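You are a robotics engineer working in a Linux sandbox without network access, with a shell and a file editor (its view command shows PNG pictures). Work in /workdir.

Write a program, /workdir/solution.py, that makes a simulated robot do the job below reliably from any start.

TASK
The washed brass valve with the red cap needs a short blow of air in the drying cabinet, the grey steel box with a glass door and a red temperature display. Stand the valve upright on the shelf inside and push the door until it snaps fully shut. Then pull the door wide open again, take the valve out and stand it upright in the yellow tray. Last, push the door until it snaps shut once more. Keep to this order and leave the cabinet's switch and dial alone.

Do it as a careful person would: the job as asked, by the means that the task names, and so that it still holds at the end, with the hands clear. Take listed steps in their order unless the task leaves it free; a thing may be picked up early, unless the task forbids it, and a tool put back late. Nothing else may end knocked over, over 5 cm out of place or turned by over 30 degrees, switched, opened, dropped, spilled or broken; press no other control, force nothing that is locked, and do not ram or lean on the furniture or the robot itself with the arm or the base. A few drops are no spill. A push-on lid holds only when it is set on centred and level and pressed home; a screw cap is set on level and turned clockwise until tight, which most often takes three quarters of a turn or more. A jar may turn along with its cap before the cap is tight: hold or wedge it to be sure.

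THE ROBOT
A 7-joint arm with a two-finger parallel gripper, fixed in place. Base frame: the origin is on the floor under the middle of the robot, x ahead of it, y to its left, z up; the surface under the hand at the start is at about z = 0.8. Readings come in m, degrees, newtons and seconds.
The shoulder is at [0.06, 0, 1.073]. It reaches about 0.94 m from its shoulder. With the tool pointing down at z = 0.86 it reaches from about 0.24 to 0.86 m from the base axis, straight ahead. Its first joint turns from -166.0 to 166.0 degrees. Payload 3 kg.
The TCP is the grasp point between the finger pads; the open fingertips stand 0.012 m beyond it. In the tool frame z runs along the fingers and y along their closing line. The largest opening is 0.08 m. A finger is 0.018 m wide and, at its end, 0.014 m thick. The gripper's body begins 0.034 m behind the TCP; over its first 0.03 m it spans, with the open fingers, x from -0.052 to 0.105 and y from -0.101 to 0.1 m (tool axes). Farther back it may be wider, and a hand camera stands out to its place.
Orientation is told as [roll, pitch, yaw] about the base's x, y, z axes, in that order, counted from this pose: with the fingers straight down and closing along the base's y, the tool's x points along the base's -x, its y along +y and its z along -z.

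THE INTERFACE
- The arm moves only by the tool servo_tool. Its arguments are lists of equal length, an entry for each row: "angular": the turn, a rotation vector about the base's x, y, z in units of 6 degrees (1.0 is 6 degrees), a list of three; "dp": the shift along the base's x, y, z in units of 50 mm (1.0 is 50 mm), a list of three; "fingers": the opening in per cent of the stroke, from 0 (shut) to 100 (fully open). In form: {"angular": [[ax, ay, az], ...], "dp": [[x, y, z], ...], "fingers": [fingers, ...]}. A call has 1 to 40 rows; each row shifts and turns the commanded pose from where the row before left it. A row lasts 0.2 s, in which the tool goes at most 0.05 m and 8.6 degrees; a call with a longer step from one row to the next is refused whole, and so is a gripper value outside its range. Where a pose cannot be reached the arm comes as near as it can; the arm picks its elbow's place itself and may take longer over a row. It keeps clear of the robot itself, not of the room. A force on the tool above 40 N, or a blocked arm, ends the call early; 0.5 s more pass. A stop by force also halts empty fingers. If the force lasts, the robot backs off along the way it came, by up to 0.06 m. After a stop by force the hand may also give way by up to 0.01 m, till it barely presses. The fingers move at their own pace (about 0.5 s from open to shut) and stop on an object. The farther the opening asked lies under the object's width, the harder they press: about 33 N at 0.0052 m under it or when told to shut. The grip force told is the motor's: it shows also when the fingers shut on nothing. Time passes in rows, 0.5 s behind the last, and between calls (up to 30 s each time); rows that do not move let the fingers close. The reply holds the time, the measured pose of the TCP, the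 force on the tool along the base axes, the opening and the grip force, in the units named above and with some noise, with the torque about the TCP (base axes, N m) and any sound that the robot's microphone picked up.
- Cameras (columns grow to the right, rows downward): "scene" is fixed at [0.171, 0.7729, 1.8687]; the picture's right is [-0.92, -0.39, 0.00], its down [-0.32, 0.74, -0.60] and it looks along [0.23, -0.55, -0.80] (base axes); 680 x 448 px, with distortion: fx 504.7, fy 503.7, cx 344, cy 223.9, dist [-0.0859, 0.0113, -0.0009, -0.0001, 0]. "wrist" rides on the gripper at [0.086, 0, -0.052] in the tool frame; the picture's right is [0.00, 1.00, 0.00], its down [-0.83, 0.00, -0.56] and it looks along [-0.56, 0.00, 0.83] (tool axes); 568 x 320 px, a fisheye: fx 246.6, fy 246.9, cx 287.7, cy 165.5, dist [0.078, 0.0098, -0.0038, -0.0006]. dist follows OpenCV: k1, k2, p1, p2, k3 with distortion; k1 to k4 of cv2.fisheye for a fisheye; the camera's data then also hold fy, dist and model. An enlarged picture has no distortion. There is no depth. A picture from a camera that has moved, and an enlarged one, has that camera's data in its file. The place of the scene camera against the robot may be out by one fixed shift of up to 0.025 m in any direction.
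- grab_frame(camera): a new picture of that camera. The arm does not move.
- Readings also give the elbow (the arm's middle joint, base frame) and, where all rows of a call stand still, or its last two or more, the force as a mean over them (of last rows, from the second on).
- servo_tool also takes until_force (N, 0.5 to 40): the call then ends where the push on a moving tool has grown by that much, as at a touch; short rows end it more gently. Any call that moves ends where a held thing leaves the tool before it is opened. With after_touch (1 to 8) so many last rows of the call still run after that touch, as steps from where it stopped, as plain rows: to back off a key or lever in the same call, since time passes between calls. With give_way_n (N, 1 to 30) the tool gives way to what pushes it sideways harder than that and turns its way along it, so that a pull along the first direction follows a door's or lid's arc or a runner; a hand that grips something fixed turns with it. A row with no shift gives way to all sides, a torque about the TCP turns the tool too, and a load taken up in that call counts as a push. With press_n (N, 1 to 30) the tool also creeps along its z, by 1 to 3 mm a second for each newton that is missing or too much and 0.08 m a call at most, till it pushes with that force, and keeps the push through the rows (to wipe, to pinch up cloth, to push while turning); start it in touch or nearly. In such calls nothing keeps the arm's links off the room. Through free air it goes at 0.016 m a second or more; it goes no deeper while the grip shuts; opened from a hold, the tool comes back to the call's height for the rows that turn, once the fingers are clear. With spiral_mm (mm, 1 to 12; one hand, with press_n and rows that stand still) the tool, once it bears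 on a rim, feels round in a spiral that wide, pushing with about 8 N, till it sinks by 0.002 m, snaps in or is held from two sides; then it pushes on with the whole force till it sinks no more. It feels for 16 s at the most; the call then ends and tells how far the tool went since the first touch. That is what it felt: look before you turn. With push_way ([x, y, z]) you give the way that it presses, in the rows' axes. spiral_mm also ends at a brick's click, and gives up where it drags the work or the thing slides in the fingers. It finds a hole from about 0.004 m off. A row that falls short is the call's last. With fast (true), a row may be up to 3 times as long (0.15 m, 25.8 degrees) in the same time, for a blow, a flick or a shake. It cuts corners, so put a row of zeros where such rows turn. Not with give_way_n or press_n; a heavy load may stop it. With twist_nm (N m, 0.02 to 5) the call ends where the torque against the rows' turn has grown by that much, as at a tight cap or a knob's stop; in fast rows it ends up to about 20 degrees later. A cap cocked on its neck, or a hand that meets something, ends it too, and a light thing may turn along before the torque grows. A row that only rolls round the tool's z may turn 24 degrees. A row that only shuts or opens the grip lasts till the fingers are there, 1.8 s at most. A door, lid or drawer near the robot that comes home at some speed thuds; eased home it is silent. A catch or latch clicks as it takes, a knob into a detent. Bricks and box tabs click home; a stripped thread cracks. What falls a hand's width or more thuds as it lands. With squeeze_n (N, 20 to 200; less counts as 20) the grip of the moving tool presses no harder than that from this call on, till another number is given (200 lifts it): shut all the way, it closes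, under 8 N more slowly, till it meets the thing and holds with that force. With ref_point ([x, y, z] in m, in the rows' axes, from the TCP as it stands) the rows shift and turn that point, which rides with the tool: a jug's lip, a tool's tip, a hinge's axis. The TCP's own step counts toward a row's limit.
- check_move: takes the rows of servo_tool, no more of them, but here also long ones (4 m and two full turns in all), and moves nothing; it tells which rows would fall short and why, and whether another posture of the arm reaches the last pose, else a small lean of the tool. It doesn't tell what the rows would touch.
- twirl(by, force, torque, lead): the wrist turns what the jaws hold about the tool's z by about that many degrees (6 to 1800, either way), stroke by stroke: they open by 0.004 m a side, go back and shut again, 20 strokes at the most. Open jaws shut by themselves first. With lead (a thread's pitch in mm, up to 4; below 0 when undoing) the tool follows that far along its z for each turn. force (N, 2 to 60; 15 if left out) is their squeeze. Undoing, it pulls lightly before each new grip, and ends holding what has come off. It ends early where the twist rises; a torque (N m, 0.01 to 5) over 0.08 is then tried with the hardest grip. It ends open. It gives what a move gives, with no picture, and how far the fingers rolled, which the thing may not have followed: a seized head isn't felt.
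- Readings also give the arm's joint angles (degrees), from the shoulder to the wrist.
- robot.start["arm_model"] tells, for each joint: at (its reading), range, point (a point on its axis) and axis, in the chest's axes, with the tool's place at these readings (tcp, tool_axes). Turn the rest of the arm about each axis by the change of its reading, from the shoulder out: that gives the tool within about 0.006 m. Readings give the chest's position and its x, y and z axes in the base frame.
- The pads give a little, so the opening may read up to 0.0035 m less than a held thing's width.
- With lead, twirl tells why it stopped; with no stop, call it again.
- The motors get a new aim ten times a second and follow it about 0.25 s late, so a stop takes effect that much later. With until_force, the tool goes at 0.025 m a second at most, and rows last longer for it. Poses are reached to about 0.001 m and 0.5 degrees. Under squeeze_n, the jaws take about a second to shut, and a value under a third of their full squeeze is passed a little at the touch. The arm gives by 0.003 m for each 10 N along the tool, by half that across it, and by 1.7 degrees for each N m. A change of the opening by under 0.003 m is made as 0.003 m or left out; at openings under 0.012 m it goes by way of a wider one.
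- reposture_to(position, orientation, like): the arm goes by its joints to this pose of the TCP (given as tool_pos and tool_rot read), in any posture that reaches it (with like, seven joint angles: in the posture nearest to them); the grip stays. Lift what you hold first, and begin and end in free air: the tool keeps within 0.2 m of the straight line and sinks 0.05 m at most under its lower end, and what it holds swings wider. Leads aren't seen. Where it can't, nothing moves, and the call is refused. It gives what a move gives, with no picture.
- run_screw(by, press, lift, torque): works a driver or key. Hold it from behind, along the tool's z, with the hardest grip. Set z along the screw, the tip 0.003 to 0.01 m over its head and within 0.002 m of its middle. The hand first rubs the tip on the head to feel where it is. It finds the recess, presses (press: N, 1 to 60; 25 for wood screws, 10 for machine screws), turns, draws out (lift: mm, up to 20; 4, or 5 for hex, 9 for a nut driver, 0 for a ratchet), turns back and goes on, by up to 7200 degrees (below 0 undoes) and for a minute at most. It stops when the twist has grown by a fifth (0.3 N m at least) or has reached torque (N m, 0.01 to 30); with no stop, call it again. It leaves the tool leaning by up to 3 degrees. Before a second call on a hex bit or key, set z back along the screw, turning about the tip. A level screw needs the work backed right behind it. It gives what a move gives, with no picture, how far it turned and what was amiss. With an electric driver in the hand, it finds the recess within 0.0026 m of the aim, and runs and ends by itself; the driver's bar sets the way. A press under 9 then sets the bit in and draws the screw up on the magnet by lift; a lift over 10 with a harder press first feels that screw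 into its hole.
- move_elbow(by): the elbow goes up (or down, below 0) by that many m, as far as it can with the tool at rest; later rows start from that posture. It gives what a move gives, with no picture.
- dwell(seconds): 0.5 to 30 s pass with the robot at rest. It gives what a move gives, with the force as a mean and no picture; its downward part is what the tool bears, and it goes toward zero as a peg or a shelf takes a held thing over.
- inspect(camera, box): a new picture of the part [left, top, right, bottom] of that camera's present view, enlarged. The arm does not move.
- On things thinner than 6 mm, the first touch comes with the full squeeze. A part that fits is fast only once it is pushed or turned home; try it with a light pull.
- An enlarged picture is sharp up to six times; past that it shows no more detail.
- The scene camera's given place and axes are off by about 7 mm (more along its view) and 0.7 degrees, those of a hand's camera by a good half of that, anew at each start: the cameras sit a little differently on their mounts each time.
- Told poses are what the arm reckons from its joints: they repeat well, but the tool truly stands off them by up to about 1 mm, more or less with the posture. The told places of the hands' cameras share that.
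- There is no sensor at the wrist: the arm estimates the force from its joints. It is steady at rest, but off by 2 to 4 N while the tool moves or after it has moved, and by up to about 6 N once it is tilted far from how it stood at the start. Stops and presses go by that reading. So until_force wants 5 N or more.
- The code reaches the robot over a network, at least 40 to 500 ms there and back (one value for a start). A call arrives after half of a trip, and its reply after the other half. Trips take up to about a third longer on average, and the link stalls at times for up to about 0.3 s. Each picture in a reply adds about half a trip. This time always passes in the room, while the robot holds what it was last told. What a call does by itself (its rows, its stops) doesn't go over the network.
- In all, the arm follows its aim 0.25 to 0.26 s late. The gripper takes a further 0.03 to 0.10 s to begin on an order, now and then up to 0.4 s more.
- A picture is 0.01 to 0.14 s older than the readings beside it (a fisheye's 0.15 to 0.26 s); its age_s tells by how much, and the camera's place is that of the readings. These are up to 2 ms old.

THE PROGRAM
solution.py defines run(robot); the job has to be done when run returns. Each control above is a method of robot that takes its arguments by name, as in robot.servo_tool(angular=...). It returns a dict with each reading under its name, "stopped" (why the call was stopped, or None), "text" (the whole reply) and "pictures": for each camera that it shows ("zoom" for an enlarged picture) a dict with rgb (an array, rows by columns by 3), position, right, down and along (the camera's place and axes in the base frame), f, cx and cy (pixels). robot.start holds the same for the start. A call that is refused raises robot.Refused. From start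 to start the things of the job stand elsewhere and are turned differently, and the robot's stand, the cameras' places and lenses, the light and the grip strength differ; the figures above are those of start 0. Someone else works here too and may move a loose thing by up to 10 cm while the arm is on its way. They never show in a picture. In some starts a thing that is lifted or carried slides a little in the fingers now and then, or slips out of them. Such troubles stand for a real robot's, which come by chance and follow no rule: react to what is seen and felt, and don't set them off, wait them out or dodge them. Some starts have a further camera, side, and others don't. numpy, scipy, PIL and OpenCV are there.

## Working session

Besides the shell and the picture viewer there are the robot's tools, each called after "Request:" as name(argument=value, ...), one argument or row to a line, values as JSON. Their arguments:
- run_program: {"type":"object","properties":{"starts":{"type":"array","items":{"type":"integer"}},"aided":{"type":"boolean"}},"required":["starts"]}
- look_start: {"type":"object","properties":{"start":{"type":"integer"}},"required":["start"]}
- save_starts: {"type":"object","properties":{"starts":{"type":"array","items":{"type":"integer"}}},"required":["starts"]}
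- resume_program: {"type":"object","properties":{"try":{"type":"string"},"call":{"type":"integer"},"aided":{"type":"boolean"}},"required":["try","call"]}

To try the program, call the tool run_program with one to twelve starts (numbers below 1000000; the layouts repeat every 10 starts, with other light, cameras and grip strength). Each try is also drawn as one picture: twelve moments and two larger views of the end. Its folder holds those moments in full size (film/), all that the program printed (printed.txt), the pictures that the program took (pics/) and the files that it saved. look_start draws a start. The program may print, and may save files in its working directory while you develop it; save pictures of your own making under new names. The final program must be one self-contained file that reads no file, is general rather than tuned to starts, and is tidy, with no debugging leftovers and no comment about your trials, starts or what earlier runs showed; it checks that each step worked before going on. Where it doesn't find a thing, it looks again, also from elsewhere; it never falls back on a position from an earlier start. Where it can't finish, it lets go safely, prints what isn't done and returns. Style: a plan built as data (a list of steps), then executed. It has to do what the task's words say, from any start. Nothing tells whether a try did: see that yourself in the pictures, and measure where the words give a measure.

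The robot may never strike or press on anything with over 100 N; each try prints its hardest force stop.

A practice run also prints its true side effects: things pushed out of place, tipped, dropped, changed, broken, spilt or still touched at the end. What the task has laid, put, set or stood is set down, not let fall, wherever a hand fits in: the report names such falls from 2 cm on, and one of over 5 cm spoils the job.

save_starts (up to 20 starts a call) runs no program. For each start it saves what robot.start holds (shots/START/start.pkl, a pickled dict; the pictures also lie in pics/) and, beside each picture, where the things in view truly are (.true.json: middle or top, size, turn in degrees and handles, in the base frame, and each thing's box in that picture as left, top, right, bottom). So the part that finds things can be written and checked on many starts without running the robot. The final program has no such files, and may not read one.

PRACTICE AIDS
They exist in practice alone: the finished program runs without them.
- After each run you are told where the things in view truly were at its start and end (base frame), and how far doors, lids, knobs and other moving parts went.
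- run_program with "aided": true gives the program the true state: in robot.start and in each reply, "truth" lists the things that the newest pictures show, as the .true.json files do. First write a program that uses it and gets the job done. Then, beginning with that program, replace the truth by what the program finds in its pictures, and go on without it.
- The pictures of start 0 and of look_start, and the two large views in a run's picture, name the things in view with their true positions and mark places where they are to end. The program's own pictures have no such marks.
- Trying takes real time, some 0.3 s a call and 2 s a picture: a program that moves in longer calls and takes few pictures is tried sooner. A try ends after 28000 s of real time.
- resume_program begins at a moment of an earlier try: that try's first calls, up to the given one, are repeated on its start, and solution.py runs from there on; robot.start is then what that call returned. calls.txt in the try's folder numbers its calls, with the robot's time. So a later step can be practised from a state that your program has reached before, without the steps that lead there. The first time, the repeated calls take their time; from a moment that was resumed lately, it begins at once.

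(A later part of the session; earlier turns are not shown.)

```bash
cd /workdir && cat runs/004_start3/printed.txt | cut -c1-260; ls runs/004_start3 runs/004_start3/pics
```

```text
  t 1.2 [0.3345, -0.1872, 1.1591] [0.1, 0.0, 0.0] F [-0.1, 0.0, 0.1] w 0.08 0.1 [-20.3, -42.5, -10.8, 143.3, -7.3, 78.8, -26.9]  
route 698 0.3583300548166284 0.030372057378292086 35.038825897941315 [ 28.3041  12.2384 -11.3359 134.2345 -67.2813  84.2132 -33.1607] 2 1.1593055725097656
  t 4.1 [0.4202, -0.1585, 1.0562] [-12.9, 38.5, 33.7] F [-1.9, 1.1, 1.6] w 0.08 0.2 [3.1, -15.0, -10.2, 138.7, -37.2, 81.5, -30.3]  
   like [  4.  -15.1 -11.1 138.8 -37.3  81.5 -30. ] off [-0.9  0.1  0.9 -0.1  0.1 -0.  -0.3]
  t 5.8 [0.522, -0.0519, 0.967] [0.1, 74.8, 91.6] F [-4.4, -0.2, 2.0] w 0.08 0.1 [26.7, 12.1, -9.7, 134.2, -67.5, 84.3, -33.2]  
   like [ 28.3  12.2 -11.3 134.2 -67.3  84.2 -33.2] off [-1.6 -0.1  1.6 -0.  -0.2  0.1 -0. ]
   truth [([0.523, -0.112, 0.845], 0, None, -80.0), ([0.755, 0.044, 0.98], None, 100.0, None)]
('ready',)
  t 7.7 [0.5218, -0.0524, 0.8865] [0.2, 75.3, 91.5] F [-2.3, -0.3, 0.1] w 0.08 0.1 [25.8, 23.8, -9.3, 131.5, -67.6, 80.0, -25.4]  
   joints-pred [-0.2  0.1  0.2 -0.2  0.   0.3  0. ] pos err [ 0.0003 -0.0003 -0.0005]
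   truth [([0.523, -0.112, 0.845], 0, None, -80.0), ([0.755, 0.044, 0.98], None, 100.0, None)]
('grip',)
  t 9.7 [0.5221, -0.11, 0.8718] [-0.9, 75.0, 90.5] F [-2.7, 0.6, 1.7] w 0.08 0.0 [21.7, 24.9, -12.9, 133.3, -73.9, 74.6, -23.6]  
   joints-pred [-0.1 -0.2  0.   0.2  0.   0.1  0.2] pos err [-0.0009  0.0001  0.0003]
   truth [([0.523, -0.112, 0.845], 0, None, -80.0), ([0.755, 0.044, 0.98], None, 100.0, None)]
  t 11.8 [0.5223, -0.11, 0.872] [-1.0, 74.9, 90.4] F [-2.2, 0.9, 1.5] w 0.0295 34.0 [21.7, 24.8, -12.9, 133.3, -73.9, 74.5, -23.6]  
   truth [([0.522, -0.112, 0.845], 1, None, -80.0), ([0.755, 0.044, 0.98], None, 100.0, None)]
('lift',)
  t 13.2 [0.5229, -0.1102, 0.8912] [1.5, 75.0, 92.9] F [-3.9, 0.1, -4.4] w 0.0295 34.1 [21.9, 22.0, -13.0, 134.1, -73.8, 75.6, -26.1]  
   joints-pred [-0.1  0.   0.  -0.1  0.1  0.1 -0.4] pos err [-0.0001 -0.0001 -0.0003]
   truth [([0.522, -0.112, 0.865], 0, None, -80.0), ([0.755, 0.044, 0.98], None, 100.0, None)]
('clear',)
  t 14.9 [0.5223, -0.1103, 0.9663] [-0.7, 75.0, 90.8] F [-3.0, 0.5, -4.5] w 0.0295 33.5 [22.5, 10.6, -13.2, 136.9, -73.8, 79.7, -33.2]  
   joints-pred [-0.2 -0.2  0.2  0.2 -0.2 -0.   0.2] pos err [-0.0007 -0.0002  0.0003]
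   truth [([0.523, -0.112, 0.939], 1, None, -80.0), ([0.755, 0.044, 0.98], None, 100.0, None)]
('near', 'over')
  t 19.0 [0.8077, -0.298, 0.9794] [0.1, 74.9, 135.1] F [-5.0, 1.3, -2.3] w 0.0295 33.9 [-2.2, 41.3, -22.9, 87.1, -124.5, 23.5, -31.1]  
   joints-pred [ 0.8  0.4 -1.1 -0.4  0.4 -0.7  0.2] pos err [ 0.0006 -0.0004 -0.0001]
   truth [([0.808, -0.299, 0.952], 1, None, -36.0), ([0.755, 0.044, 0.98], None, 100.0, None)]
  t 20.8 [0.8074, -0.2973, 0.9624] [0.0, 74.9, 135.1] F [-2.8, 0.1, -2.0] w 0.0295 34.1 [-2.3, 42.7, -22.4, 87.0, -125.9, 24.7, -29.1]  
None
  t 23.3 [0.8068, -0.2971, 0.9583] [0.1, 75.0, 135.1] F [-2.3, 0.2, -0.7] w 0.0295 33.9 [-2.3, 43.0, -22.3, 87.1, -126.2, 25.0, -28.6] stopped in row 9: the force on the tool changed by as much as was asked; the commanded pose now lies on the row's line, as fa
stopped in row 9: the force on the tool changed by as much as was asked; the commanded pose now lies on the row's line, as far along as the tool got [ 0.8071 -0.2976  0.9575]
   truth [([0.807, -0.298, 0.931], 0, None, -36.0), ([0.755, 0.044, 0.98], None, 100.0, None)]
  t 25.3 [0.8066, -0.298, 0.9582] [0.0, 75.0, 135.0] F [-2.5, 0.9, 1.6] w 0.08 0.1 [-2.4, 43.1, -22.3, 87.1, -126.4, 25.0, -28.4]  
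('back',)
  t 27.5 [0.6995, -0.19, 0.974] [-0.2, 75.1, 134.8] F [-4.3, -0.9, 2.4] w 0.08 0.0 [10.3, 20.8, -22.6, 120.3, -128.5, 39.8, -25.5]  
   joints-pred [-0.  -0.3  0.2  0.2  0.   0.2 -0.1] pos err [-0.0007  0.0008  0.001 ]
   truth [([0.808, -0.299, 0.931], 0, None, -36.0), ([0.755, 0.044, 0.98], None, 100.0, None)]
  t 29.8 [0.6998, -0.1902, 0.9735] [0.0, 75.0, 134.9] F [-4.2, -0.6, 1.8] w 0.0 26.9 [10.3, 20.9, -22.6, 120.2, -128.4, 39.7, -25.5]  
route 2785 0.7349691911106311 0.01699998426437378 34.13320382850213 [19.4467 26.2439 -5.5735 64.1332  2.4692 89.7373 -1.1933] 4 1.684640884399414
  t 33.8 [0.7628, -0.198, 1.3272] [-101.5, 48.7, 34.6] F [-5.7, -1.9, 1.6] w 0.0 26.2 [8.6, 7.7, -20.7, 98.7, -119.6, 41.0, -14.2]  
   like [  10.3    7.7  -22.6   98.7 -119.6   40.7  -14.1] off [-1.7  0.   1.9 -0.   0.   0.3 -0.1]
  t 36.7 [0.7799, -0.1151, 1.3105] [-68.1, 9.0, 32.0] F [-4.0, -0.2, 2.3] w 0.0 26.6 [11.3, 14.6, -11.9, 84.2, -66.9, 59.9, -12.3]  
   like [ 14.3  14.8 -15.6  84.3 -65.9  59.5 -12.6] off [-3.  -0.2  3.7 -0.1 -1.   0.4  0.3]
  t 38.9 [0.7567, 0.0972, 1.2263] [-17.2, -6.7, 24.2] F [0.0, 0.0, 0.7] w 0.0 26.4 [17.1, 21.8, -6.8, 70.0, -13.0, 78.2, -10.6]  
   like [ 18.4  22.   -8.6  69.8 -12.2  78.2 -11. ] off [-1.3 -0.2  1.8  0.2 -0.8 -0.   0.4]
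  t 40.2 [0.7197, 0.185, 1.194] [-0.1, -0.3, 15.5] F [0.1, -0.9, 0.8] w 0.0 26.0 [17.5, 25.7, -2.6, 64.9, 1.1, 89.1, -0.4]  
   like [19.4 26.2 -5.6 64.1  2.5 89.7 -1.2] off [-1.9 -0.5  3.   0.8 -1.4 -0.6  0.8]
   truth [([0.808, -0.299, 0.931], 0, None, -36.0), ([0.755, 0.044, 0.98], None, 100.0, None)]
('ready',)
  t 41.8 [0.7206, 0.184, 1.1443] [0.2, 0.4, 15.5] F [-1.6, 0.4, 0.3] w 0.0 26.2 [17.3, 24.8, -2.4, 73.5, 1.2, 82.1, -0.6]  
   joints-pred [-0.3  0.4  0.2 -0.7  0.1  0.7 -0. ] pos err [ 0.0002 -0.0007  0.0003]
  t 50.5 [0.576, -0.2367, 1.1437] [-0.1, 0.0, -24.3] F [1.0, 2.6, -3.4] w 0.0 26.4 [-0.1, 1.3, -24.7, 106.3, 0.5, 72.5, -0.7]  
  t 52.4 [0.6168, -0.3042, 1.1441] [0.0, 0.1, -28.8] F [0.6, 0.5, -2.2] w 0.0 26.9 [-5.3, 14.9, -26.9, 90.0, 6.8, 76.8, -4.2]  
None
   truth [([0.808, -0.299, 0.931], 0, None, -36.0), ([0.735, -0.229, 0.98], None, 2.6, None)]
  t 53.7 [0.618, -0.3054, 1.1435] [0.0, 0.1, -28.8] F [0.5, 1.6, -2.4] w 0.0 26.4 [-5.4, 15.3, -26.8, 89.6, 7.0, 76.9, -4.3]  
   x [-0.0301 -0.3192  0.3435] F 0.7778174593052022
  t 54.6 [0.6199, -0.3057, 1.1438] [-0.1, 0.0, -28.8] F [-1.3, 4.0, -2.1] w 0.0 26.1 [-5.5, 15.7, -26.8, 89.1, 7.1, 77.0, -4.3]  
   x [-0.0286 -0.3181  0.3438] F 3.7476659402887016
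  t 55.5 [0.6208, -0.3068, 1.1438] [-0.1, 0.0, -28.9] F [-4.1, 7.5, -2.7] w 0.0 26.5 [-5.6, 16.0, -26.8, 88.7, 7.2, 77.2, -4.3]  
   x [-0.0272 -0.3182  0.3438] F 8.202438661763951
  t 56.5 [0.6213, -0.3074, 1.1438] [-0.2, 0.0, -29.1] F [-6.9, 9.3, -2.7] w 0.0 26.3 [-5.6, 16.1, -26.8, 88.5, 7.2, 77.2, -4.1]  
   x [-0.0264 -0.3183  0.3438] F 11.45512985522207
  t 57.4 [0.622, -0.3081, 1.1438] [-0.2, 0.0, -29.2] F [-10.2, 12.0, -2.3] w 0.0 26.1 [-5.7, 16.4, -26.8, 88.1, 7.3, 77.3, -4.1]  
   x [-0.0254 -0.3183  0.3438] F 15.697770542341354
  t 58.3 [0.6227, -0.3089, 1.1437] [-0.2, 0.0, -29.2] F [-12.6, 14.9, -2.1] w 0.0 26.0 [-5.8, 16.7, -26.8, 87.8, 7.4, 77.4, -4.1]  
   x [-0.0243 -0.3183  0.3437] F 19.445436482630058
  t 59.2 [0.624, -0.3102, 1.1437] [-0.2, 0.0, -29.3] F [-13.5, 14.6, -2.1] w 0.0 25.9 [-6.0, 17.0, -26.9, 87.4, 7.5, 77.5, -4.2]  
   x [-0.0225 -0.3183  0.3437] F 19.869700551341985
  t 60.1 [0.6248, -0.3112, 1.1438] [-0.2, 0.0, -29.3] F [-13.5, 14.0, -2.4] w 0.0 26.5 [-6.1, 17.2, -26.8, 87.0, 7.6, 77.6, -4.2]  
   x [-0.0212 -0.3185  0.3438] F 19.445436482630058
  t 61.1 [0.6255, -0.3117, 1.1438] [-0.2, 0.0, -29.3] F [-13.3, 13.6, -2.7] w 0.0 25.9 [-6.2, 17.4, -26.8, 86.8, 7.7, 77.7, -4.3]  
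   x [-0.0204 -0.3183  0.3438] F 19.02117241391813
  t 62.0 [0.6262, -0.3126, 1.1436] [-0.2, 0.0, -29.3] F [-13.0, 12.9, -1.8] w 0.0 26.4 [-6.3, 17.7, -26.8, 86.4, 7.9, 77.8, -4.4]  
   x [-0.0192 -0.3185  0.3436] F 18.31406563273158
  t 63.0 [0.6269, -0.3131, 1.1438] [-0.2, 0.0, -29.3] F [-13.2, 12.8, -1.2] w 0.0 26.5 [-6.3, 17.9, -26.8, 86.2, 7.9, 77.9, -4.5]  
   x [-0.0184 -0.3183  0.3438] F 18.384776310850235
  t 63.9 [0.6276, -0.3135, 1.1438] [-0.2, 0.0, -29.3] F [-12.6, 13.4, -0.8] w 0.0 26.0 [-6.4, 18.1, -26.8, 85.9, 8.0, 78.0, -4.5]  ['heard: click']
   x [-0.0176 -0.3181  0.3438] F 18.384776310850235
  t 64.8 [0.6283, -0.3145, 1.1438] [-0.2, 0.0, -29.3] F [-12.6, 13.4, -0.6] w 0.0 26.5 [-6.5, 18.3, -26.8, 85.6, 8.1, 78.1, -4.6]  
   x [-0.0164 -0.3183  0.3438] F 18.384776310850235
  t 65.7 [0.6288, -0.3149, 1.1438] [-0.2, 0.0, -29.3] F [-13.0, 13.5, -0.8] w 0.0 26.4 [-6.6, 18.4, -26.8, 85.4, 8.2, 78.2, -4.6]  
   x [-0.0158 -0.3183  0.3438] F 18.73832970144351
  t 66.7 [0.6292, -0.3153, 1.1438] [-0.2, 0.0, -29.3] F [-13.8, 13.9, -1.3] w 0.0 26.8 [-6.7, 18.6, -26.8, 85.2, 8.3, 78.2, -4.6]  
   x [-0.0152 -0.3183  0.3438] F 19.586857838867367
  t 67.5 [0.6301, -0.3161, 1.1437] [-0.2, 0.0, -29.4] F [-15.5, 15.4, -1.0] w 0.0 26.2 [-6.8, 18.8, -26.8, 84.9, 8.4, 78.3, -4.7]  
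   x [-0.014  -0.3182  0.3437] F 21.849599538664318
  t 68.5 [0.6301, -0.3161, 1.1437] [-0.2, 0.0, -29.5] F [-18.4, 17.5, -1.0] w 0.0 26.1 [-6.8, 18.9, -26.8, 84.9, 8.4, 78.3, -4.6]  
   x [-0.014  -0.3182  0.3437] F 25.385133444597056
  t 69.5 [0.6302, -0.3161, 1.1437] [-0.2, 0.0, -29.5] F [-21.3, 20.0, -0.7] w 0.0 26.3 [-6.8, 18.9, -26.8, 84.8, 8.4, 78.3, -4.5]  
   x [-0.0139 -0.3181  0.3437] F 29.203510063004416
  t 70.4 [0.6302, -0.3161, 1.1437] [-0.2, 0.0, -29.6] F [-24.4, 22.4, -0.4] w 0.0 26.6 [-6.8, 19.0, -26.8, 84.8, 8.4, 78.3, -4.5]  
   x [-0.0139 -0.3181  0.3437] F 33.09259735953042
   truth [([0.808, -0.299, 0.931], 0, None, -36.0), ([0.741, -0.235, 0.98], None, -0.0, None)]
('off',)
  t 72.3 [0.6178, -0.3069, 1.2037] [-0.1, 0.0, -28.5] F [-1.3, 2.3, -3.1] w 0.0 26.6 [-6.6, 16.0, -26.8, 79.7, 7.1, 85.9, -4.5]  
   joints-pred [-0.9  1.6  0.3 -2.2  0.6  0.6 -1.1] pos err [ 0.0052 -0.0058 -0.0003]
   truth [([0.808, -0.299, 0.931], 0, None, -36.0), ([0.741, -0.235, 0.98], None, -0.0, None)]
   truth [([0.808, -0.299, 0.931], 0, None, -36.0), ([0.741, -0.235, 0.98], None, -0.0, None)]
  t 74.4 [0.6178, -0.3068, 1.204] [-0.1, 0.0, -28.5] F [-1.4, 2.2, -2.7] w 0.0453 0.1 [-6.7, 16.0, -26.8, 79.7, 7.1, 86.0, -4.5]  
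route 1275 0.6473572809915409 0.025109550088644027 34.10810275535178 [   8.5924    8.4257  -17.1575  139.8919 -111.9585   68.5884  -28.5193] 4 0.8208625316619873
  t 77.2 [0.6703, -0.2492, 1.2979] [-39.1, -12.3, -4.7] F [-0.4, 0.4, -0.4] w 0.0453 0.0 [9.1, 8.6, -24.3, 85.0, -34.9, 71.7, 1.3]  
   like [  9.2   8.8 -24.5  84.8 -34.8  72.    1.2] off [-0.1 -0.2  0.2  0.2 -0.1 -0.3  0.1]
  t 79.4 [0.5699, -0.3081, 1.1728] [-85.0, 52.5, -3.7] F [-4.8, 0.3, -0.8] w 0.0453 0.1 [13.1, 5.7, -25.8, 119.1, -88.2, 82.8, -18.5]  
   like [  9.4   5.7 -21.9 118.9 -88.2  83.3 -18.5] off [ 3.7  0.  -3.9  0.2 -0.  -0.5 -0. ]
  t 80.9 [0.5664, -0.2285, 0.9976] [2.9, 85.2, 114.1] F [-4.9, -0.9, 2.2] w 0.0453 0.1 [8.7, 8.5, -17.3, 139.9, -112.3, 68.6, -28.6]  
   like [   8.6    8.4  -17.2  139.9 -112.    68.6  -28.5] off [ 0.1  0.1 -0.1  0.  -0.3  0.  -0.1]
   truth [([0.808, -0.299, 0.931], 0, None, -36.0), ([0.741, -0.235, 0.98], None, -0.0, None)]
('grip',)
  t 83.6 [0.5981, -0.3126, 0.9901] [-4.2, 84.9, 106.8] F [-3.7, 1.1, 0.5] w 0.0453 0.0 [2.2, 16.8, -21.4, 129.4, -119.2, 60.0, -26.1]  
   joints-pred [-0.2 -0.2  0.1  0.1 -0.2 -0.1  0.4] pos err [-0.0003 -0.0002  0.0001]
   truth [([0.808, -0.299, 0.931], 0, None, -36.0), ([0.741, -0.235, 0.98], None, -0.0, None)]
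  t 85.4 [0.5981, -0.3133, 0.9901] [-2.6, 84.9, 108.1] F [-3.9, 1.4, 1.1] w 0.0118 34.0 [2.2, 17.0, -21.4, 129.2, -118.6, 60.1, -26.5]  
   truth [([0.808, -0.299, 0.931], 0, None, -36.0), ([0.741, -0.235, 0.98], None, 0.0, None)]
  t 87.8 [0.5894, -0.3022, 0.9902] [-0.7, 84.9, 108.3] F [-9.4, 2.4, 3.1] w 0.0118 33.4 [3.3, 15.8, -20.8, 130.9, -116.0, 62.3, -27.5]  
  t 89.7 [0.5849, -0.2957, 0.9901] [-0.3, 84.9, 106.8] F [-8.4, -3.9, 1.5] w 0.0118 33.7 [4.0, 15.5, -20.3, 131.5, -113.1, 64.0, -28.5]  
  t 92.0 [0.5772, -0.2843, 0.9901] [-0.2, 84.9, 104.6] F [-9.1, -4.8, 3.0] w 0.0118 33.9 [5.2, 14.8, -19.4, 132.6, -109.5, 66.5, -29.4]  
  t 96.4 [0.5346, -0.1848, 0.9899] [1.7, 84.9, 88.6] F [-12.0, -1.4, 1.5] w 0.0118 34.5 [13.7, 14.8, -11.8, 132.4, -81.1, 86.2, -33.4]  
None
   truth [([0.808, -0.299, 0.931], 0, None, -36.0), ([0.697, -0.172, 0.98], None, 24.2, None)]
  t 98.6 [0.5345, -0.1847, 0.9899] [1.8, 84.9, 88.6] F [-4.3, 0.6, -0.6] w 0.0347 0.0 [13.7, 14.8, -11.8, 132.4, -81.1, 86.2, -33.4]  
('off',)
  t 100.0 [0.5419, -0.1135, 0.99] [-2.9, 85.2, 84.4] F [-4.7, 1.1, -1.0] w 0.0347 0.0 [18.4, 16.5, -7.5, 129.6, -74.6, 92.0, -33.1]  
   joints-pred [ 0.1  0.2  0.1 -0.4 -0.2  0.1  0.2] pos err [0.0028 0.0023 0.    ]
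   truth [([0.808, -0.299, 0.931], 0, None, -36.0), ([0.697, -0.172, 0.98], None, 24.2, None)]
  t 101.8 [0.5419, -0.1138, 0.99] [-2.8, 85.2, 84.5] F [-5.0, 1.5, -1.0] w 0.0 26.3 [18.4, 16.6, -7.5, 129.6, -74.6, 92.0, -33.1]  
route 2974 0.5496411669022735 0.022000009298324585 52.36897974355545 [-13.8511   6.677  -14.0854  92.2588   1.6469  81.2738  -1.1078] 4 1.5844340324401855
  t 105.4 [0.6428, -0.0852, 1.2179] [-27.2, 7.3, 2.1] F [-0.4, 1.8, -0.7] w 0.0 26.1 [10.2, 7.9, -10.2, 89.2, -26.0, 89.4, -2.0]  
   like [  9.4   7.8  -9.1  89.5 -26.4  89.4  -2. ] off [ 0.8  0.1 -1.1 -0.3  0.4  0.   0. ]
  t 106.7 [0.6912, -0.1297, 1.327] [-12.8, -20.5, -10.6] F [0.2, -0.3, -1.5] w 0.0 26.2 [4.6, 5.9, -13.3, 80.4, -12.7, 74.2, 5.8]  
   like [ -0.5   5.7  -7.9  80.5 -13.3  74.1   6.2] off [ 5.1  0.2 -5.4 -0.1  0.6  0.1 -0.4]
  t 108.0 [0.592, -0.2712, 1.1941] [0.1, 0.1, -27.0] F [0.6, -0.3, -0.9] w 0.0 26.4 [-7.3, 6.8, -21.1, 92.3, 2.6, 81.4, -1.7]  
   like [-13.9   6.7 -14.1  92.3   1.6  81.3  -1.1] off [ 6.6  0.1 -7.   0.   1.   0.1 -0.6]
   truth [([0.808, -0.299, 0.931], 0, None, -36.0), ([0.697, -0.172, 0.98], None, 24.2, None)]
('ready',)
  t 109.7 [0.5934, -0.2713, 1.144] [0.1, 0.0, -27.0] F [-0.9, -1.2, 0.3] w 0.0 26.4 [-7.3, 7.1, -20.9, 99.3, 2.7, 74.1, -1.8]  
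   joints-pred [-0.1  0.1  0.1 -0.2  0.1  0.1 -0. ] pos err [ 0.0008 -0.0001 -0.    ]
('sweep',)
  t 117.8 [0.6581, 0.1454, 1.1445] [-0.1, 0.0, 13.8] F [-1.3, 0.0, -1.0] w 0.0 26.4 [12.8, 9.8, 1.0, 95.1, -0.3, 75.1, 0.1]  
   joints-pred [-0.7 -0.1  0.9  0.1 -0.3  0.   0.1] pos err [-0.0004  0.0003  0.0005]
('off',)
  t 119.4 [0.6379, 0.1303, 1.204] [-0.1, -0.1, 13.7] F [-0.3, 0.5, -1.4] w 0.0 26.0 [12.0, 5.4, 0.7, 92.2, -0.2, 82.3, -0.9]  
   joints-pred [-0.2 -0.3  0.1  0.3 -0.2 -0.2 -0.1] pos err [-0.0001 -0.0004 -0.    ]
   truth [([0.808, -0.299, 0.931], 0, None, -36.0), ([0.755, 0.044, 0.98], None, 100.1, None)]
   truth [([0.808, -0.299, 0.931], 0, None, -36.0), ([0.755, 0.044, 0.98], None, 100.1, None)]
  t 121.7 [0.6378, 0.1303, 1.2036] [-0.1, 0.0, 13.3] F [-0.4, 0.2, -1.0] w 0.08 0.0 [12.1, 5.5, 0.7, 92.2, -0.2, 82.3, -0.5]  
route 718 0.4371313241936147 0.030372057378292086 34.389240510695146 [   4.9775   20.3491  -17.0627  120.4241 -128.9607   40.9768  -26.6747] 3 1.4638800621032715
  t 125.2 [0.679, -0.097, 1.2615] [-46.5, 12.7, 22.7] F [0.7, 0.0, -0.9] w 0.08 0.1 [8.9, 5.6, -5.2, 93.2, -48.0, 78.7, -15.6]  
   like [ 14.9   5.7 -11.8  93.2 -47.2  78.2 -15.9] off [-6.  -0.1  6.6 -0.  -0.8  0.5  0.3]
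  t 127.3 [0.6841, -0.2319, 1.393] [-94.8, 42.2, 7.0] F [-5.9, 1.4, 0.1] w 0.08 0.1 [14.1, 5.6, -20.4, 94.4, -94.6, 74.1, -31.2]  
   like [ 17.8   6.  -24.2  94.2 -94.2  74.1 -31.2] off [-3.7 -0.4  3.8  0.2 -0.4 -0.   0. ]
  t 128.7 [0.7422, -0.2147, 1.2041] [-100.8, 67.6, 19.6] F [-5.5, -2.2, 1.1] w 0.08 0.1 [11.8, 13.2, -21.1, 107.4, -111.7, 57.7, -28.9]  
   like [  11.4   13.2  -20.6  107.3 -111.6   57.5  -28.9] off [ 0.4  0.  -0.5  0.1 -0.1  0.2  0. ]
  t 130.1 [0.7005, -0.1911, 0.9725] [0.2, 75.4, 135.1] F [-4.2, -2.1, 1.2] w 0.08 0.0 [4.8, 20.5, -16.7, 120.4, -129.1, 41.5, -26.6]  
   like [   5.    20.3  -17.1  120.4 -129.    41.   -26.7] off [-0.2  0.2  0.4 -0.  -0.1  0.5  0.1]
   truth [([0.808, -0.299, 0.931], 0, None, -36.0), ([0.755, 0.044, 0.98], None, 100.1, None)]
('ready',)
  t 131.9 [0.765, -0.2566, 0.9727] [0.1, 74.9, 135.1] F [-4.2, 0.2, 2.1] w 0.08 0.2 [-1.6, 32.1, -17.6, 101.9, -129.0, 32.0, -28.6]  
   joints-pred [-0.  -0.1 -0.   0.1  0.2 -0.1 -0.1] pos err [-0.0007  0.0001 -0.0003]
   truth [([0.808, -0.299, 0.931], 0, None, -36.0), ([0.755, 0.044, 0.98], None, 100.1, None)]
('grip',)
  t 134.1 [0.8068, -0.2977, 0.9584] [0.0, 74.4, 135.0] F [-4.7, 0.3, 2.4] w 0.08 0.0 [-6.4, 42.0, -17.2, 87.4, -126.4, 26.2, -31.5]  
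   joints-pred [-0.1 -0.1 -0.1 -0.2  1.  -0.9 -1. ] pos err [ 0.0002 -0.0001  0.0009]
   truth [([0.808, -0.299, 0.931], 0, None, -36.0), ([0.755, 0.044, 0.98], None, 100.1, None)]
  t 136.3 [0.8067, -0.2975, 0.9586] [0.3, 74.8, 135.3] F [-4.2, 0.6, 3.1] w 0.0295 33.6 [-6.2, 42.0, -17.3, 87.6, -127.0, 26.7, -31.0]  
   truth [([0.807, -0.299, 0.931], 0, None, -36.0), ([0.755, 0.044, 0.98], None, 100.1, None)]
('lift',)
  t 137.9 [0.8066, -0.2978, 0.9772] [0.1, 74.7, 135.1] F [-3.0, 0.0, -2.2] w 0.0295 34.1 [-6.1, 40.2, -17.7, 87.9, -125.5, 25.6, -33.0]  
   joints-pred [-0.1 -0.1 -0.  -0.   0.3 -0.3 -0.3] pos err [-0.     -0.0002 -0.0003]
   truth [([0.807, -0.299, 0.95], 0, None, -36.0), ([0.755, 0.044, 0.98], None, 100.1, None)]
('clear',)
  t 140.3 [0.7, -0.1906, 0.9772] [-1.6, 75.3, 133.6] F [-4.5, -1.5, -1.1] w 0.0295 33.3 [4.9, 19.8, -17.0, 120.6, -129.3, 41.0, -26.4]  
   joints-pred [-0.  -0.   0.   0.1 -0.6  0.3  0.8] pos err [-0.      0.0004 -0.0003]
   truth [([0.701, -0.192, 0.95], 1, None, -36.0), ([0.755, 0.044, 0.98], None, 100.1, None)]
('near', 'over')
  t 145.2 [0.3561, -0.3073, 0.8982] [-0.2, 74.7, 43.5] F [-4.9, 2.1, -5.8] w 0.0295 33.7 [0.2, 22.0, -22.1, 134.0, -56.4, 80.5, -26.6]  
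   joints-pred [-0.7 -0.4  0.7 -0.  -0.1  0.1 -0.1] pos err [0.0008 0.     0.0007]
   truth [([0.354, -0.309, 0.871], 0, None, -128.0), ([0.755, 0.044, 0.98], None, 100.1, None)]
  t 147.1 [0.3553, -0.3074, 0.8802] [1.3, 75.0, 44.8] F [-5.1, 2.4, -4.4] w 0.0295 34.1 [-0.3, 25.0, -21.7, 133.2, -56.0, 79.1, -25.5]  
None
  t 149.3 [0.3549, -0.3079, 0.8763] [-0.6, 75.0, 43.0] F [-4.3, 2.9, -4.7] w 0.0295 34.6 [-0.3, 25.6, -21.7, 133.2, -56.1, 78.7, -24.7] stopped in row 7: the force on the tool changed by as much as was asked; the commanded pose now lies on the row's line, as f
stopped in row 7: the force on the tool changed by as much as was asked; the commanded pose now lies on the row's line, as far along as the tool got [ 0.3553 -0.3073  0.8755]
   truth [([0.353, -0.309, 0.849], 0, None, -128.0), ([0.755, 0.044, 0.98], None, 100.1, None)]
  t 151.4 [0.3558, -0.3074, 0.8764] [-0.7, 75.1, 42.9] F [-4.6, 2.5, -0.8] w 0.08 0.1 [-0.3, 25.7, -21.6, 133.0, -56.0, 78.8, -24.8]  
('back',)
  t 153.5 [0.3964, -0.2669, 0.9716] [-0.6, 74.9, 43.1] F [-3.9, 3.3, -3.1] w 0.08 0.2 [4.5, 14.7, -19.4, 130.2, -52.5, 92.0, -32.1]  
   joints-pred [-0.  -0.3  0.   0.2 -0.  -0.   0.1] pos err [-0.0009  0.0004  0.0006]
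   truth [([0.353, -0.31, 0.849], 0, None, -128.0), ([0.755, 0.044, 0.98], None, 100.1, None)]
  t 155.6 [0.3967, -0.267, 0.9714] [1.4, 75.0, 44.9] F [-2.9, 3.7, -3.2] w 0.0 26.7 [4.5, 14.9, -19.3, 130.0, -52.4, 92.1, -32.6]  
route 2785 0.7473023129803076 0.01699998426437378 34.09172665161216 [  5.7188  26.7274  14.5004  64.0917  -6.4565  89.9243 -36.8912] 3 1.5905578136444092
  t 158.9 [0.6489, -0.1827, 1.0851] [-27.4, 34.8, 35.9] F [-2.5, -0.6, -0.8] w 0.0 26.3 [5.8, 14.2, -12.7, 103.2, -42.1, 73.1, -34.8]  
   like [  3.3  14.  -10.  103.2 -42.6  73.4 -34.4] off [ 2.5  0.2 -2.7 -0.   0.5 -0.3 -0.4]
  t 160.7 [0.7893, -0.0438, 1.3497] [-46.9, -4.2, 50.3] F [-2.4, 1.0, -0.2] w 0.0 26.3 [3.4, 13.2, -2.1, 76.3, -32.3, 54.7, -36.6]  
   like [  2.1  13.2  -0.6  76.5 -32.9  54.6 -36.2] off [ 1.3  0.  -1.5 -0.2  0.6  0.1 -0.4]
  t 163.2 [0.7204, 0.1846, 1.1941] [-0.1, -0.2, 55.6] F [-0.8, 0.5, -1.4] w 0.0 26.6 [6.1, 26.5, 13.9, 64.3, -6.1, 89.6, -37.1]  
   like [  5.7  26.7  14.5  64.1  -6.5  89.9 -36.9] off [ 0.4 -0.2 -0.6  0.2  0.4 -0.3 -0.2]
   truth [([0.353, -0.31, 0.849], 0, None, -128.0), ([0.755, 0.044, 0.98], None, 100.1, None)]
('ready',)
  t 165.7 [0.7206, 0.1851, 1.1438] [0.1, 0.4, 55.7] F [0.3, -0.2, -0.3] w 0.0 26.5 [5.5, 25.4, 13.8, 73.4, -6.1, 82.3, -36.8]  
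   joints-pred [ 0.2  0.5 -0.  -0.7 -0.3  0.7  0.1] pos err [ 0.0002  0.0004 -0.0002]
  t 174.4 [0.5755, -0.237, 1.1443] [0.2, -0.3, 15.1] F [0.8, 1.2, 0.1] w 0.0 26.9 [-17.2, 1.0, -7.6, 106.4, 0.4, 72.5, -40.1]  
  t 176.3 [0.6163, -0.3034, 1.1453] [0.2, -0.2, 10.8] F [-0.7, 6.1, -1.1] w 0.0 26.4 [-20.1, 13.5, -9.8, 90.1, 2.7, 76.6, -41.0]  
None
   truth [([0.353, -0.31, 0.849], 0, None, -128.0), ([0.735, -0.229, 0.98], None, 2.4, None)]
  t 177.5 [0.6172, -0.304, 1.145] [0.1, -0.2, 10.7] F [-4.6, 6.8, -0.5] w 0.0 26.3 [-20.1, 13.7, -9.8, 89.9, 2.6, 76.5, -41.0]  
   x [-0.0317 -0.3188  0.345 ] F 8.061017305526642
  t 178.4 [0.618, -0.3053, 1.1451] [0.1, -0.2, 10.7] F [-8.0, 10.8, 0.3] w 0.0 25.9 [-20.1, 14.0, -9.9, 89.5, 2.6, 76.6, -41.0]  
   x [-0.0302 -0.3191  0.3451] F 13.293607486307094
  t 179.3 [0.6184, -0.3057, 1.1451] [0.1, -0.2, 10.7] F [-10.1, 12.1, 0.6] w 0.0 26.2 [-20.2, 14.1, -9.9, 89.4, 2.7, 76.6, -41.0]  
   x [-0.0296 -0.3191  0.3451] F 15.697770542341354
  t 180.3 [0.6192, -0.3065, 1.145] [-0.1, -0.2, 10.7] F [-13.4, 14.0, 0.6] w 0.0 26.4 [-20.2, 14.3, -9.9, 89.2, 2.6, 76.6, -41.0]  
   x [-0.0285 -0.3191  0.345 ] F 19.374725804511403
  t 181.2 [0.6209, -0.3079, 1.1451] [-0.1, -0.2, 10.7] F [-13.0, 12.7, -0.1] w 0.0 26.3 [-20.2, 14.7, -9.9, 88.6, 2.7, 76.7, -41.1]  
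   x [-0.0263 -0.3189  0.3451] F 18.17264427649427
  t 182.1 [0.6224, -0.3097, 1.1451] [-0.1, -0.3, 10.7] F [-12.8, 12.7, -0.2] w 0.0 26.3 [-20.3, 15.1, -9.9, 88.0, 2.8, 76.9, -41.2]  
   x [-0.024  -0.3191  0.3451] F 18.031222920256962
  t 183.0 [0.6239, -0.3111, 1.1452] [-0.1, -0.3, 10.7] F [-12.8, 12.9, 0.3] w 0.0 26.1 [-20.4, 15.5, -9.9, 87.5, 2.8, 77.0, -41.3]  ['heard: click']
   x [-0.0219 -0.319   0.3452] F 18.17264427649427
  t 183.9 [0.6246, -0.3118, 1.1449] [-0.1, -0.2, 10.7] F [-13.6, 13.5, 0.3] w 0.0 26.9 [-20.5, 15.7, -10.0, 87.1, 2.9, 77.1, -41.4]  
   x [-0.0209 -0.319   0.3449] F 19.16259377015544
  t 184.8 [0.6253, -0.3124, 1.1452] [-0.1, -0.3, 10.7] F [-15.0, 14.4, 0.1] w 0.0 25.9 [-20.5, 15.9, -10.0, 86.9, 2.9, 77.2, -41.4]  
   x [-0.02   -0.319   0.3452] F 20.788939366884495
  t 185.7 [0.6257, -0.3128, 1.1452] [-0.1, -0.3, 10.7] F [-15.8, 14.9, -0.5] w 0.0 25.8 [-20.5, 16.1, -10.0, 86.7, 2.9, 77.3, -41.4]  
   x [-0.0194 -0.319   0.3452] F 21.70817818242701
  t 186.6 [0.6258, -0.313, 1.1451] [-0.1, -0.3, 10.7] F [-17.3, 15.8, -0.2] w 0.0 26.2 [-20.5, 16.1, -10.0, 86.6, 2.9, 77.3, -41.4]  
   x [-0.0192 -0.319   0.3451] F 23.405234457274723
  t 187.6 [0.6258, -0.313, 1.1451] [-0.1, -0.3, 10.7] F [-20.7, 18.5, -0.2] w 0.0 26.3 [-20.5, 16.2, -10.0, 86.6, 2.9, 77.3, -41.4]  
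   x [-0.0192 -0.319   0.3451] F 27.71858582251266
  t 188.5 [0.6258, -0.313, 1.1451] [-0.1, -0.3, 10.7] F [-23.7, 20.8, -0.1] w 0.0 26.6 [-20.5, 16.2, -10.0, 86.6, 3.0, 77.3, -41.4]  
   x [-0.0192 -0.319   0.3451] F 31.466251762801363
   truth [([0.353, -0.31, 0.849], 0, None, -128.0), ([0.741, -0.235, 0.98], None, -0.0, None)]
('off',)
  t 190.4 [0.6171, -0.3067, 1.2027] [0.1, 0.3, 10.7] F [-0.8, 1.1, -1.9] w 0.0 26.7 [-20.4, 14.8, -10.0, 79.9, 2.4, 85.8, -41.0]  
   joints-pred [-0.3  1.6 -0.  -2.1  0.1  0.8 -0.2] pos err [ 0.0045 -0.0056 -0.0013]
   truth [([0.353, -0.31, 0.849], 0, None, -128.0), ([0.741, -0.235, 0.98], None, -0.0, None)]
   truth [([0.353, -0.31, 0.849], 0, None, -128.0), ([0.741, -0.235, 0.98], None, -0.0, None)]
runs/004_start3:
calls.txt
film
film.png
pics
printed.txt
solution.py

runs/004_start3/pics:
000_scene.json
000_scene.png
000_side.json
000_side.png
000_wrist.json
000_wrist.png
005_wrist.json
005_wrist.png
007_wrist.json
007_wrist.png
009_wrist.json
009_wrist.png
012_wrist.json
012_wrist.png
014_wrist.json
014_wrist.png
016_wrist.json
016_wrist.png
019_wrist.json
019_wrist.png
022_wrist.json
022_wrist.png
026_wrist.json
026_wrist.png
034_wrist.json
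034_wrist.png
039_wrist.json
039_wrist.png
062_wrist.json
062_wrist.png
064_wrist.json
064_wrist.png
065_scene.json
065_scene.png
071_wrist.json
071_wrist.png
073_wrist.json
073_wrist.png
076_wrist.json
076_wrist.png
082_wrist.json
082_wrist.png
086_wrist.json
086_wrist.png
092_wrist.json
092_wrist.png
097_wrist.json
097_wrist.png
098_scene.json
098_scene.png
105_wrist.json
105_wrist.png
107_wrist.json
107_wrist.png
110_wrist.json
110_wrist.png
112_wrist.json
112_wrist.png
114_wrist.json
114_wrist.png
116_wrist.json
116_wrist.png
119_wrist.json
119_wrist.png
122_wrist.json
122_wrist.png
126_wrist.json
126_wrist.png
132_wrist.json
132_wrist.png
137_wrist.json
137_wrist.png
152_wrist.json
152_wrist.png
154_wrist.json
154_wrist.png
155_scene.json
155_scene.png
```

```bash
cd /workdir && cat tmp/mont.py tmp/explib.py tmp/ba.py; P=runs/004_start3/pics; python3 tmp/mont.py tmp/a.png 3 $P/005_wrist.png $P/007_wrist.png $P/009_wrist.png $P/012_wrist.png $P/016_wrist.png $P/019_wrist.png $P/026_wrist.png $P/034_wrist.png $P/039_wrist.png $P/064_wrist.png $P/071_wrist.png $P/073_wrist.png $P/082_wrist.png $P/086_wrist.png $P/097_wrist.png $P/105_wrist.png $P/119_wrist.png $P/126_wrist.png
```

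```text
import cv2, numpy as np, sys
def mont(ims, cols, w=None, labels=None):
    H=max(i.shape[0] for i in ims); W=max(i.shape[1] for i in ims)
    rows=(len(ims)+cols-1)//cols
    out=np.zeros((rows*H,cols*W,3),np.uint8)
    for k,i in enumerate(ims):
        r,c=divmod(k,cols)
        out[r*H:r*H+i.shape[0],c*W:c*W+i.shape[1]]=i
        if labels: cv2.putText(out,str(labels[k]),(c*W+5,r*H+20),0,0.6,(0,255,255),2)
    if w: out=cv2.resize(out,(w,int(out.shape[0]*w/out.shape[1])),interpolation=cv2.INTER_AREA)
    return out
if __name__=='__main__':
    cv2.imwrite(sys.argv[1],mont([cv2.imread(f) for f in sys.argv[3:]],int(sys.argv[2]),labels=[f[-28:] for f in sys.argv[3:]]))
import numpy as np, time, pickle
from scipy.spatial.transform import Rotation as Rot
import cv2
R0=np.diag([-1.,1,-1])
def pose(r): return np.array(r['tool_pos']), Rot.from_euler('xyz',r['tool_rot'],degrees=True).as_matrix()@R0
def tool_R(head,pitch,flip=False):
    h,p=np.radians([head,pitch]); z=np.array([np.cos(h)*np.cos(p),np.sin(h)*np.cos(p),-np.sin(p)]); y=np.array([-np.sin(h),np.cos(h),0])
    if flip: y=-y
    return np.c_[np.cross(y,z),y,z]
def project(c,P):
    X=(np.atleast_2d(P)-c['position'])@np.c_[c['right'],c['down'],c['along']]
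    x=X[:,:2]/X[:,2:]
    if c.get('model')=='fisheye':
        r=np.linalg.norm(X[:,:2],axis=1); t=np.arctan2(r,X[:,2]); k=c['dist']
        x=X[:,:2]*(t*(1+k[0]*t**2+k[1]*t**4+k[2]*t**6+k[3]*t**8)/r)[:,None]
    elif c.get('model')=='radial':
        k=c['dist']; r2=(x**2).sum(1); a,b=x.T; f=1+k[0]*r2+k[1]*r2**2+k[4]*r2**3
        x=np.c_[a*f+2*k[2]*a*b+k[3]*(r2+2*a*a),b*f+k[2]*(r2+2*b*b)+2*k[3]*a*b]
    return x*[c['f'],c.get('fy',c['f'])]+[c['cx'],c['cy']]
class M:
    def __init__(s,robot): s.rb=robot; s.r=robot.start; s.f=100
    def go(s,p=None,R=None,f=None,step=0.04,**kw):
        p0,Ra=pose(s.r)
        if f is not None: s.f=f
        p=p0 if p is None else np.array(p,float); R=Ra if R is None else R
        w=np.degrees(Rot.from_matrix(R@Ra.T).as_rotvec())
        n=int(max(1,np.ceil(np.linalg.norm(p-p0)/step),np.ceil(np.linalg.norm(w)/7)))
        k=n
        while k>0:
            m=min(k,40); k-=m
            s.r=s.rb.servo_tool(angular=[(w/n/6).tolist()]*m,dp=[((p-p0)/n/0.05).tolist()]*m,fingers=[s.f]*m,**kw)
            if s.r['stopped']: break
        print('go',np.round(p,4),'->',s.r['tool_pos'],s.r['tool_rot'],s.r['joint angles'],'F',s.r['ft_force'],s.r['grip_width'],s.r['grasp_force'],s.r['stopped'])
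        return s.r
    def look(s,cam,at):
        cam=np.array(cam,float); d=np.array(at)-cam
        R=tool_R(np.degrees(np.arctan2(d[1],d[0])),np.degrees(np.arctan2(-d[2],np.hypot(d[0],d[1])))+34.2)
        return s.go(cam-R@[0.086,0,-0.052],R)
    def pic(s,c='wrist'): return s.rb.grab_frame(camera=c)['pictures'][c]
    def zoom(s,c,pic,P,half):
        u,v=project(pic,P)[0]; H,W=pic['rgb'].shape[:2]
        box=[int(max(0,u-half)),int(max(0,v-half)),int(min(W,u+half)),int(min(H,v+half))]
        try: return s.rb.inspect(camera=c,box=box)['pictures']['zoom']
        except Exception as e: print('zoom',e)
import sys,glob,json,cv2,numpy as np,itertools,pickle
sys.path.insert(0,'tmp')
from explib import *
from scipy.optimize import least_squares
np.set_printoptions(precision=4,suppress=True,linewidth=150)
def load(f):
    c=json.load(open(f[:-4]+'.json')); c={k:(np.array(v) if isinstance(v,list) else v) for k,v in c.items()}; c['rgb']=cv2.imread(f)[...,::-1].copy(); c['name']=f.split('/')[-1]; return c
def corr(c,x):
    c=dict(c); R=np.c_[c['right'],c['down'],c['along']]; c['position']=c['position']+R@x[:3]; R=R@Rot.from_rotvec(x[3:]).as_matrix(); c['right'],c['down'],c['along']=R.T; return c
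def rays(c,uv):
    x=(np.atleast_2d(uv)-[c['cx'],c['cy']])/[c['f'],c.get('fy',c['f'])]
    if c.get('model')=='fisheye':
        td=np.linalg.norm(x,axis=1); t=td.copy(); k=c['dist']
        for _ in range(12): t=td/(1+k[0]*t**2+k[1]*t**4+k[2]*t**6+k[3]*t**8)
        d=np.c_[x*(np.sin(t)/td)[:,None],np.cos(t)]
    else: d=np.c_[x,np.ones(len(x))]
    d=d@np.array([c['right'],c['down'],c['along']]); return d/np.linalg.norm(d,axis=1)[:,None]
def ortho(c,o,a,b,na,nb,res):
    A,B=np.meshgrid(np.arange(na)*res,np.arange(nb)*res)
    P=np.array(o)+A.reshape(-1,1)*np.array(a)+B.reshape(-1,1)*np.array(b)
    uv=project(c,P).astype(np.float32).reshape(nb,na,2)
    return cv2.remap(c['rgb'],uv[...,0],uv[...,1],cv2.INTER_CUBIC)
if __name__=='__main__':
    cs=[load(f) for f in sorted(glob.glob('runs/003_start5/pics/*.png')) if ('zoom' in f or 'wrist' in f) and int(f.split('/')[-1][:3])<40]
    sift=cv2.SIFT_create(contrastThreshold=0.02,enable_precise_upscale=True)
    F=[sift.detectAndCompute(cv2.cvtColor(c['rgb'],cv2.COLOR_RGB2GRAY),None) for c in cs]
    def res(x,M):
        out=[]
        for i,j,a,b in M:
            ci,cj=corr(cs[i],x),corr(cs[j],x); ra,rb=rays(ci,a),rays(cj,b); t=cj['position']-ci['position']; t/=np.linalg.norm(t)
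            n=np.cross(ra,t); m=np.cross(rb,t); e=(n*rb).sum(1)/np.sqrt((n**2).sum(1)/cs[j]['f']**2+(m**2).sum(1)/cs[i]['f']**2); out.append(e)
        return np.concatenate(out)
    M=[]
    for i,j in itertools.combinations(range(len(cs)),2):
        if np.linalg.norm(cs[i]['position']-cs[j]['position'])<0.03: continue
        ms=[a for a,b in cv2.BFMatcher().knnMatch(F[i][1],F[j][1],k=2) if a.distance<0.7*b.distance]
        if len(ms)<4: continue
        a=np.array([F[i][0][m.queryIdx].pt for m in ms]); b=np.array([F[j][0][m.trainIdx].pt for m in ms])
        k=np.abs(res(np.zeros(6),[(i,j,a,b)]))<6
        if k.sum()>3: M.append((i,j,a[k],b[k]))
    r=least_squares(lambda x:res(x,M),np.zeros(6),loss='cauchy',f_scale=0.4,x_scale=0.01)
    print(r.x*1000,len(r.fun),np.median(np.abs(r.fun)),np.median(np.abs(res(np.zeros(6),M))),np.sqrt(np.diag(np.linalg.inv(r.jac.T@r.jac)))*400)
    np.save('tmp/x5.npy',r.x)
    from mont import mont
    ims=[]
    for n in ('004','009','013','008'):
        c=corr([c for c in cs if c['name'].startswith(n)][0],r.x)
        im=ortho(c,[0.599,0.14,1.18],[0,-1,0],[0,0,-1],440,800,0.0005)[...,::-1].copy()
        for k in range(0,800,40): cv2.line(im,(0,k),(12,k),(0,255,255),1); cv2.putText(im,'%.2f'%(1.18-k*.0005),(14,k+4),0,0.35,(0,255,255))
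        for k in range(0,440,40): cv2.line(im,(k,788),(k,800),(0,255,255),1); cv2.putText(im,'%.2f'%(0.14-k*.0005),(k-12,785),0,0.35,(0,255,255))
        ims.append(im)
    cv2.imwrite('tmp/a.png',mont(ims,4))
```

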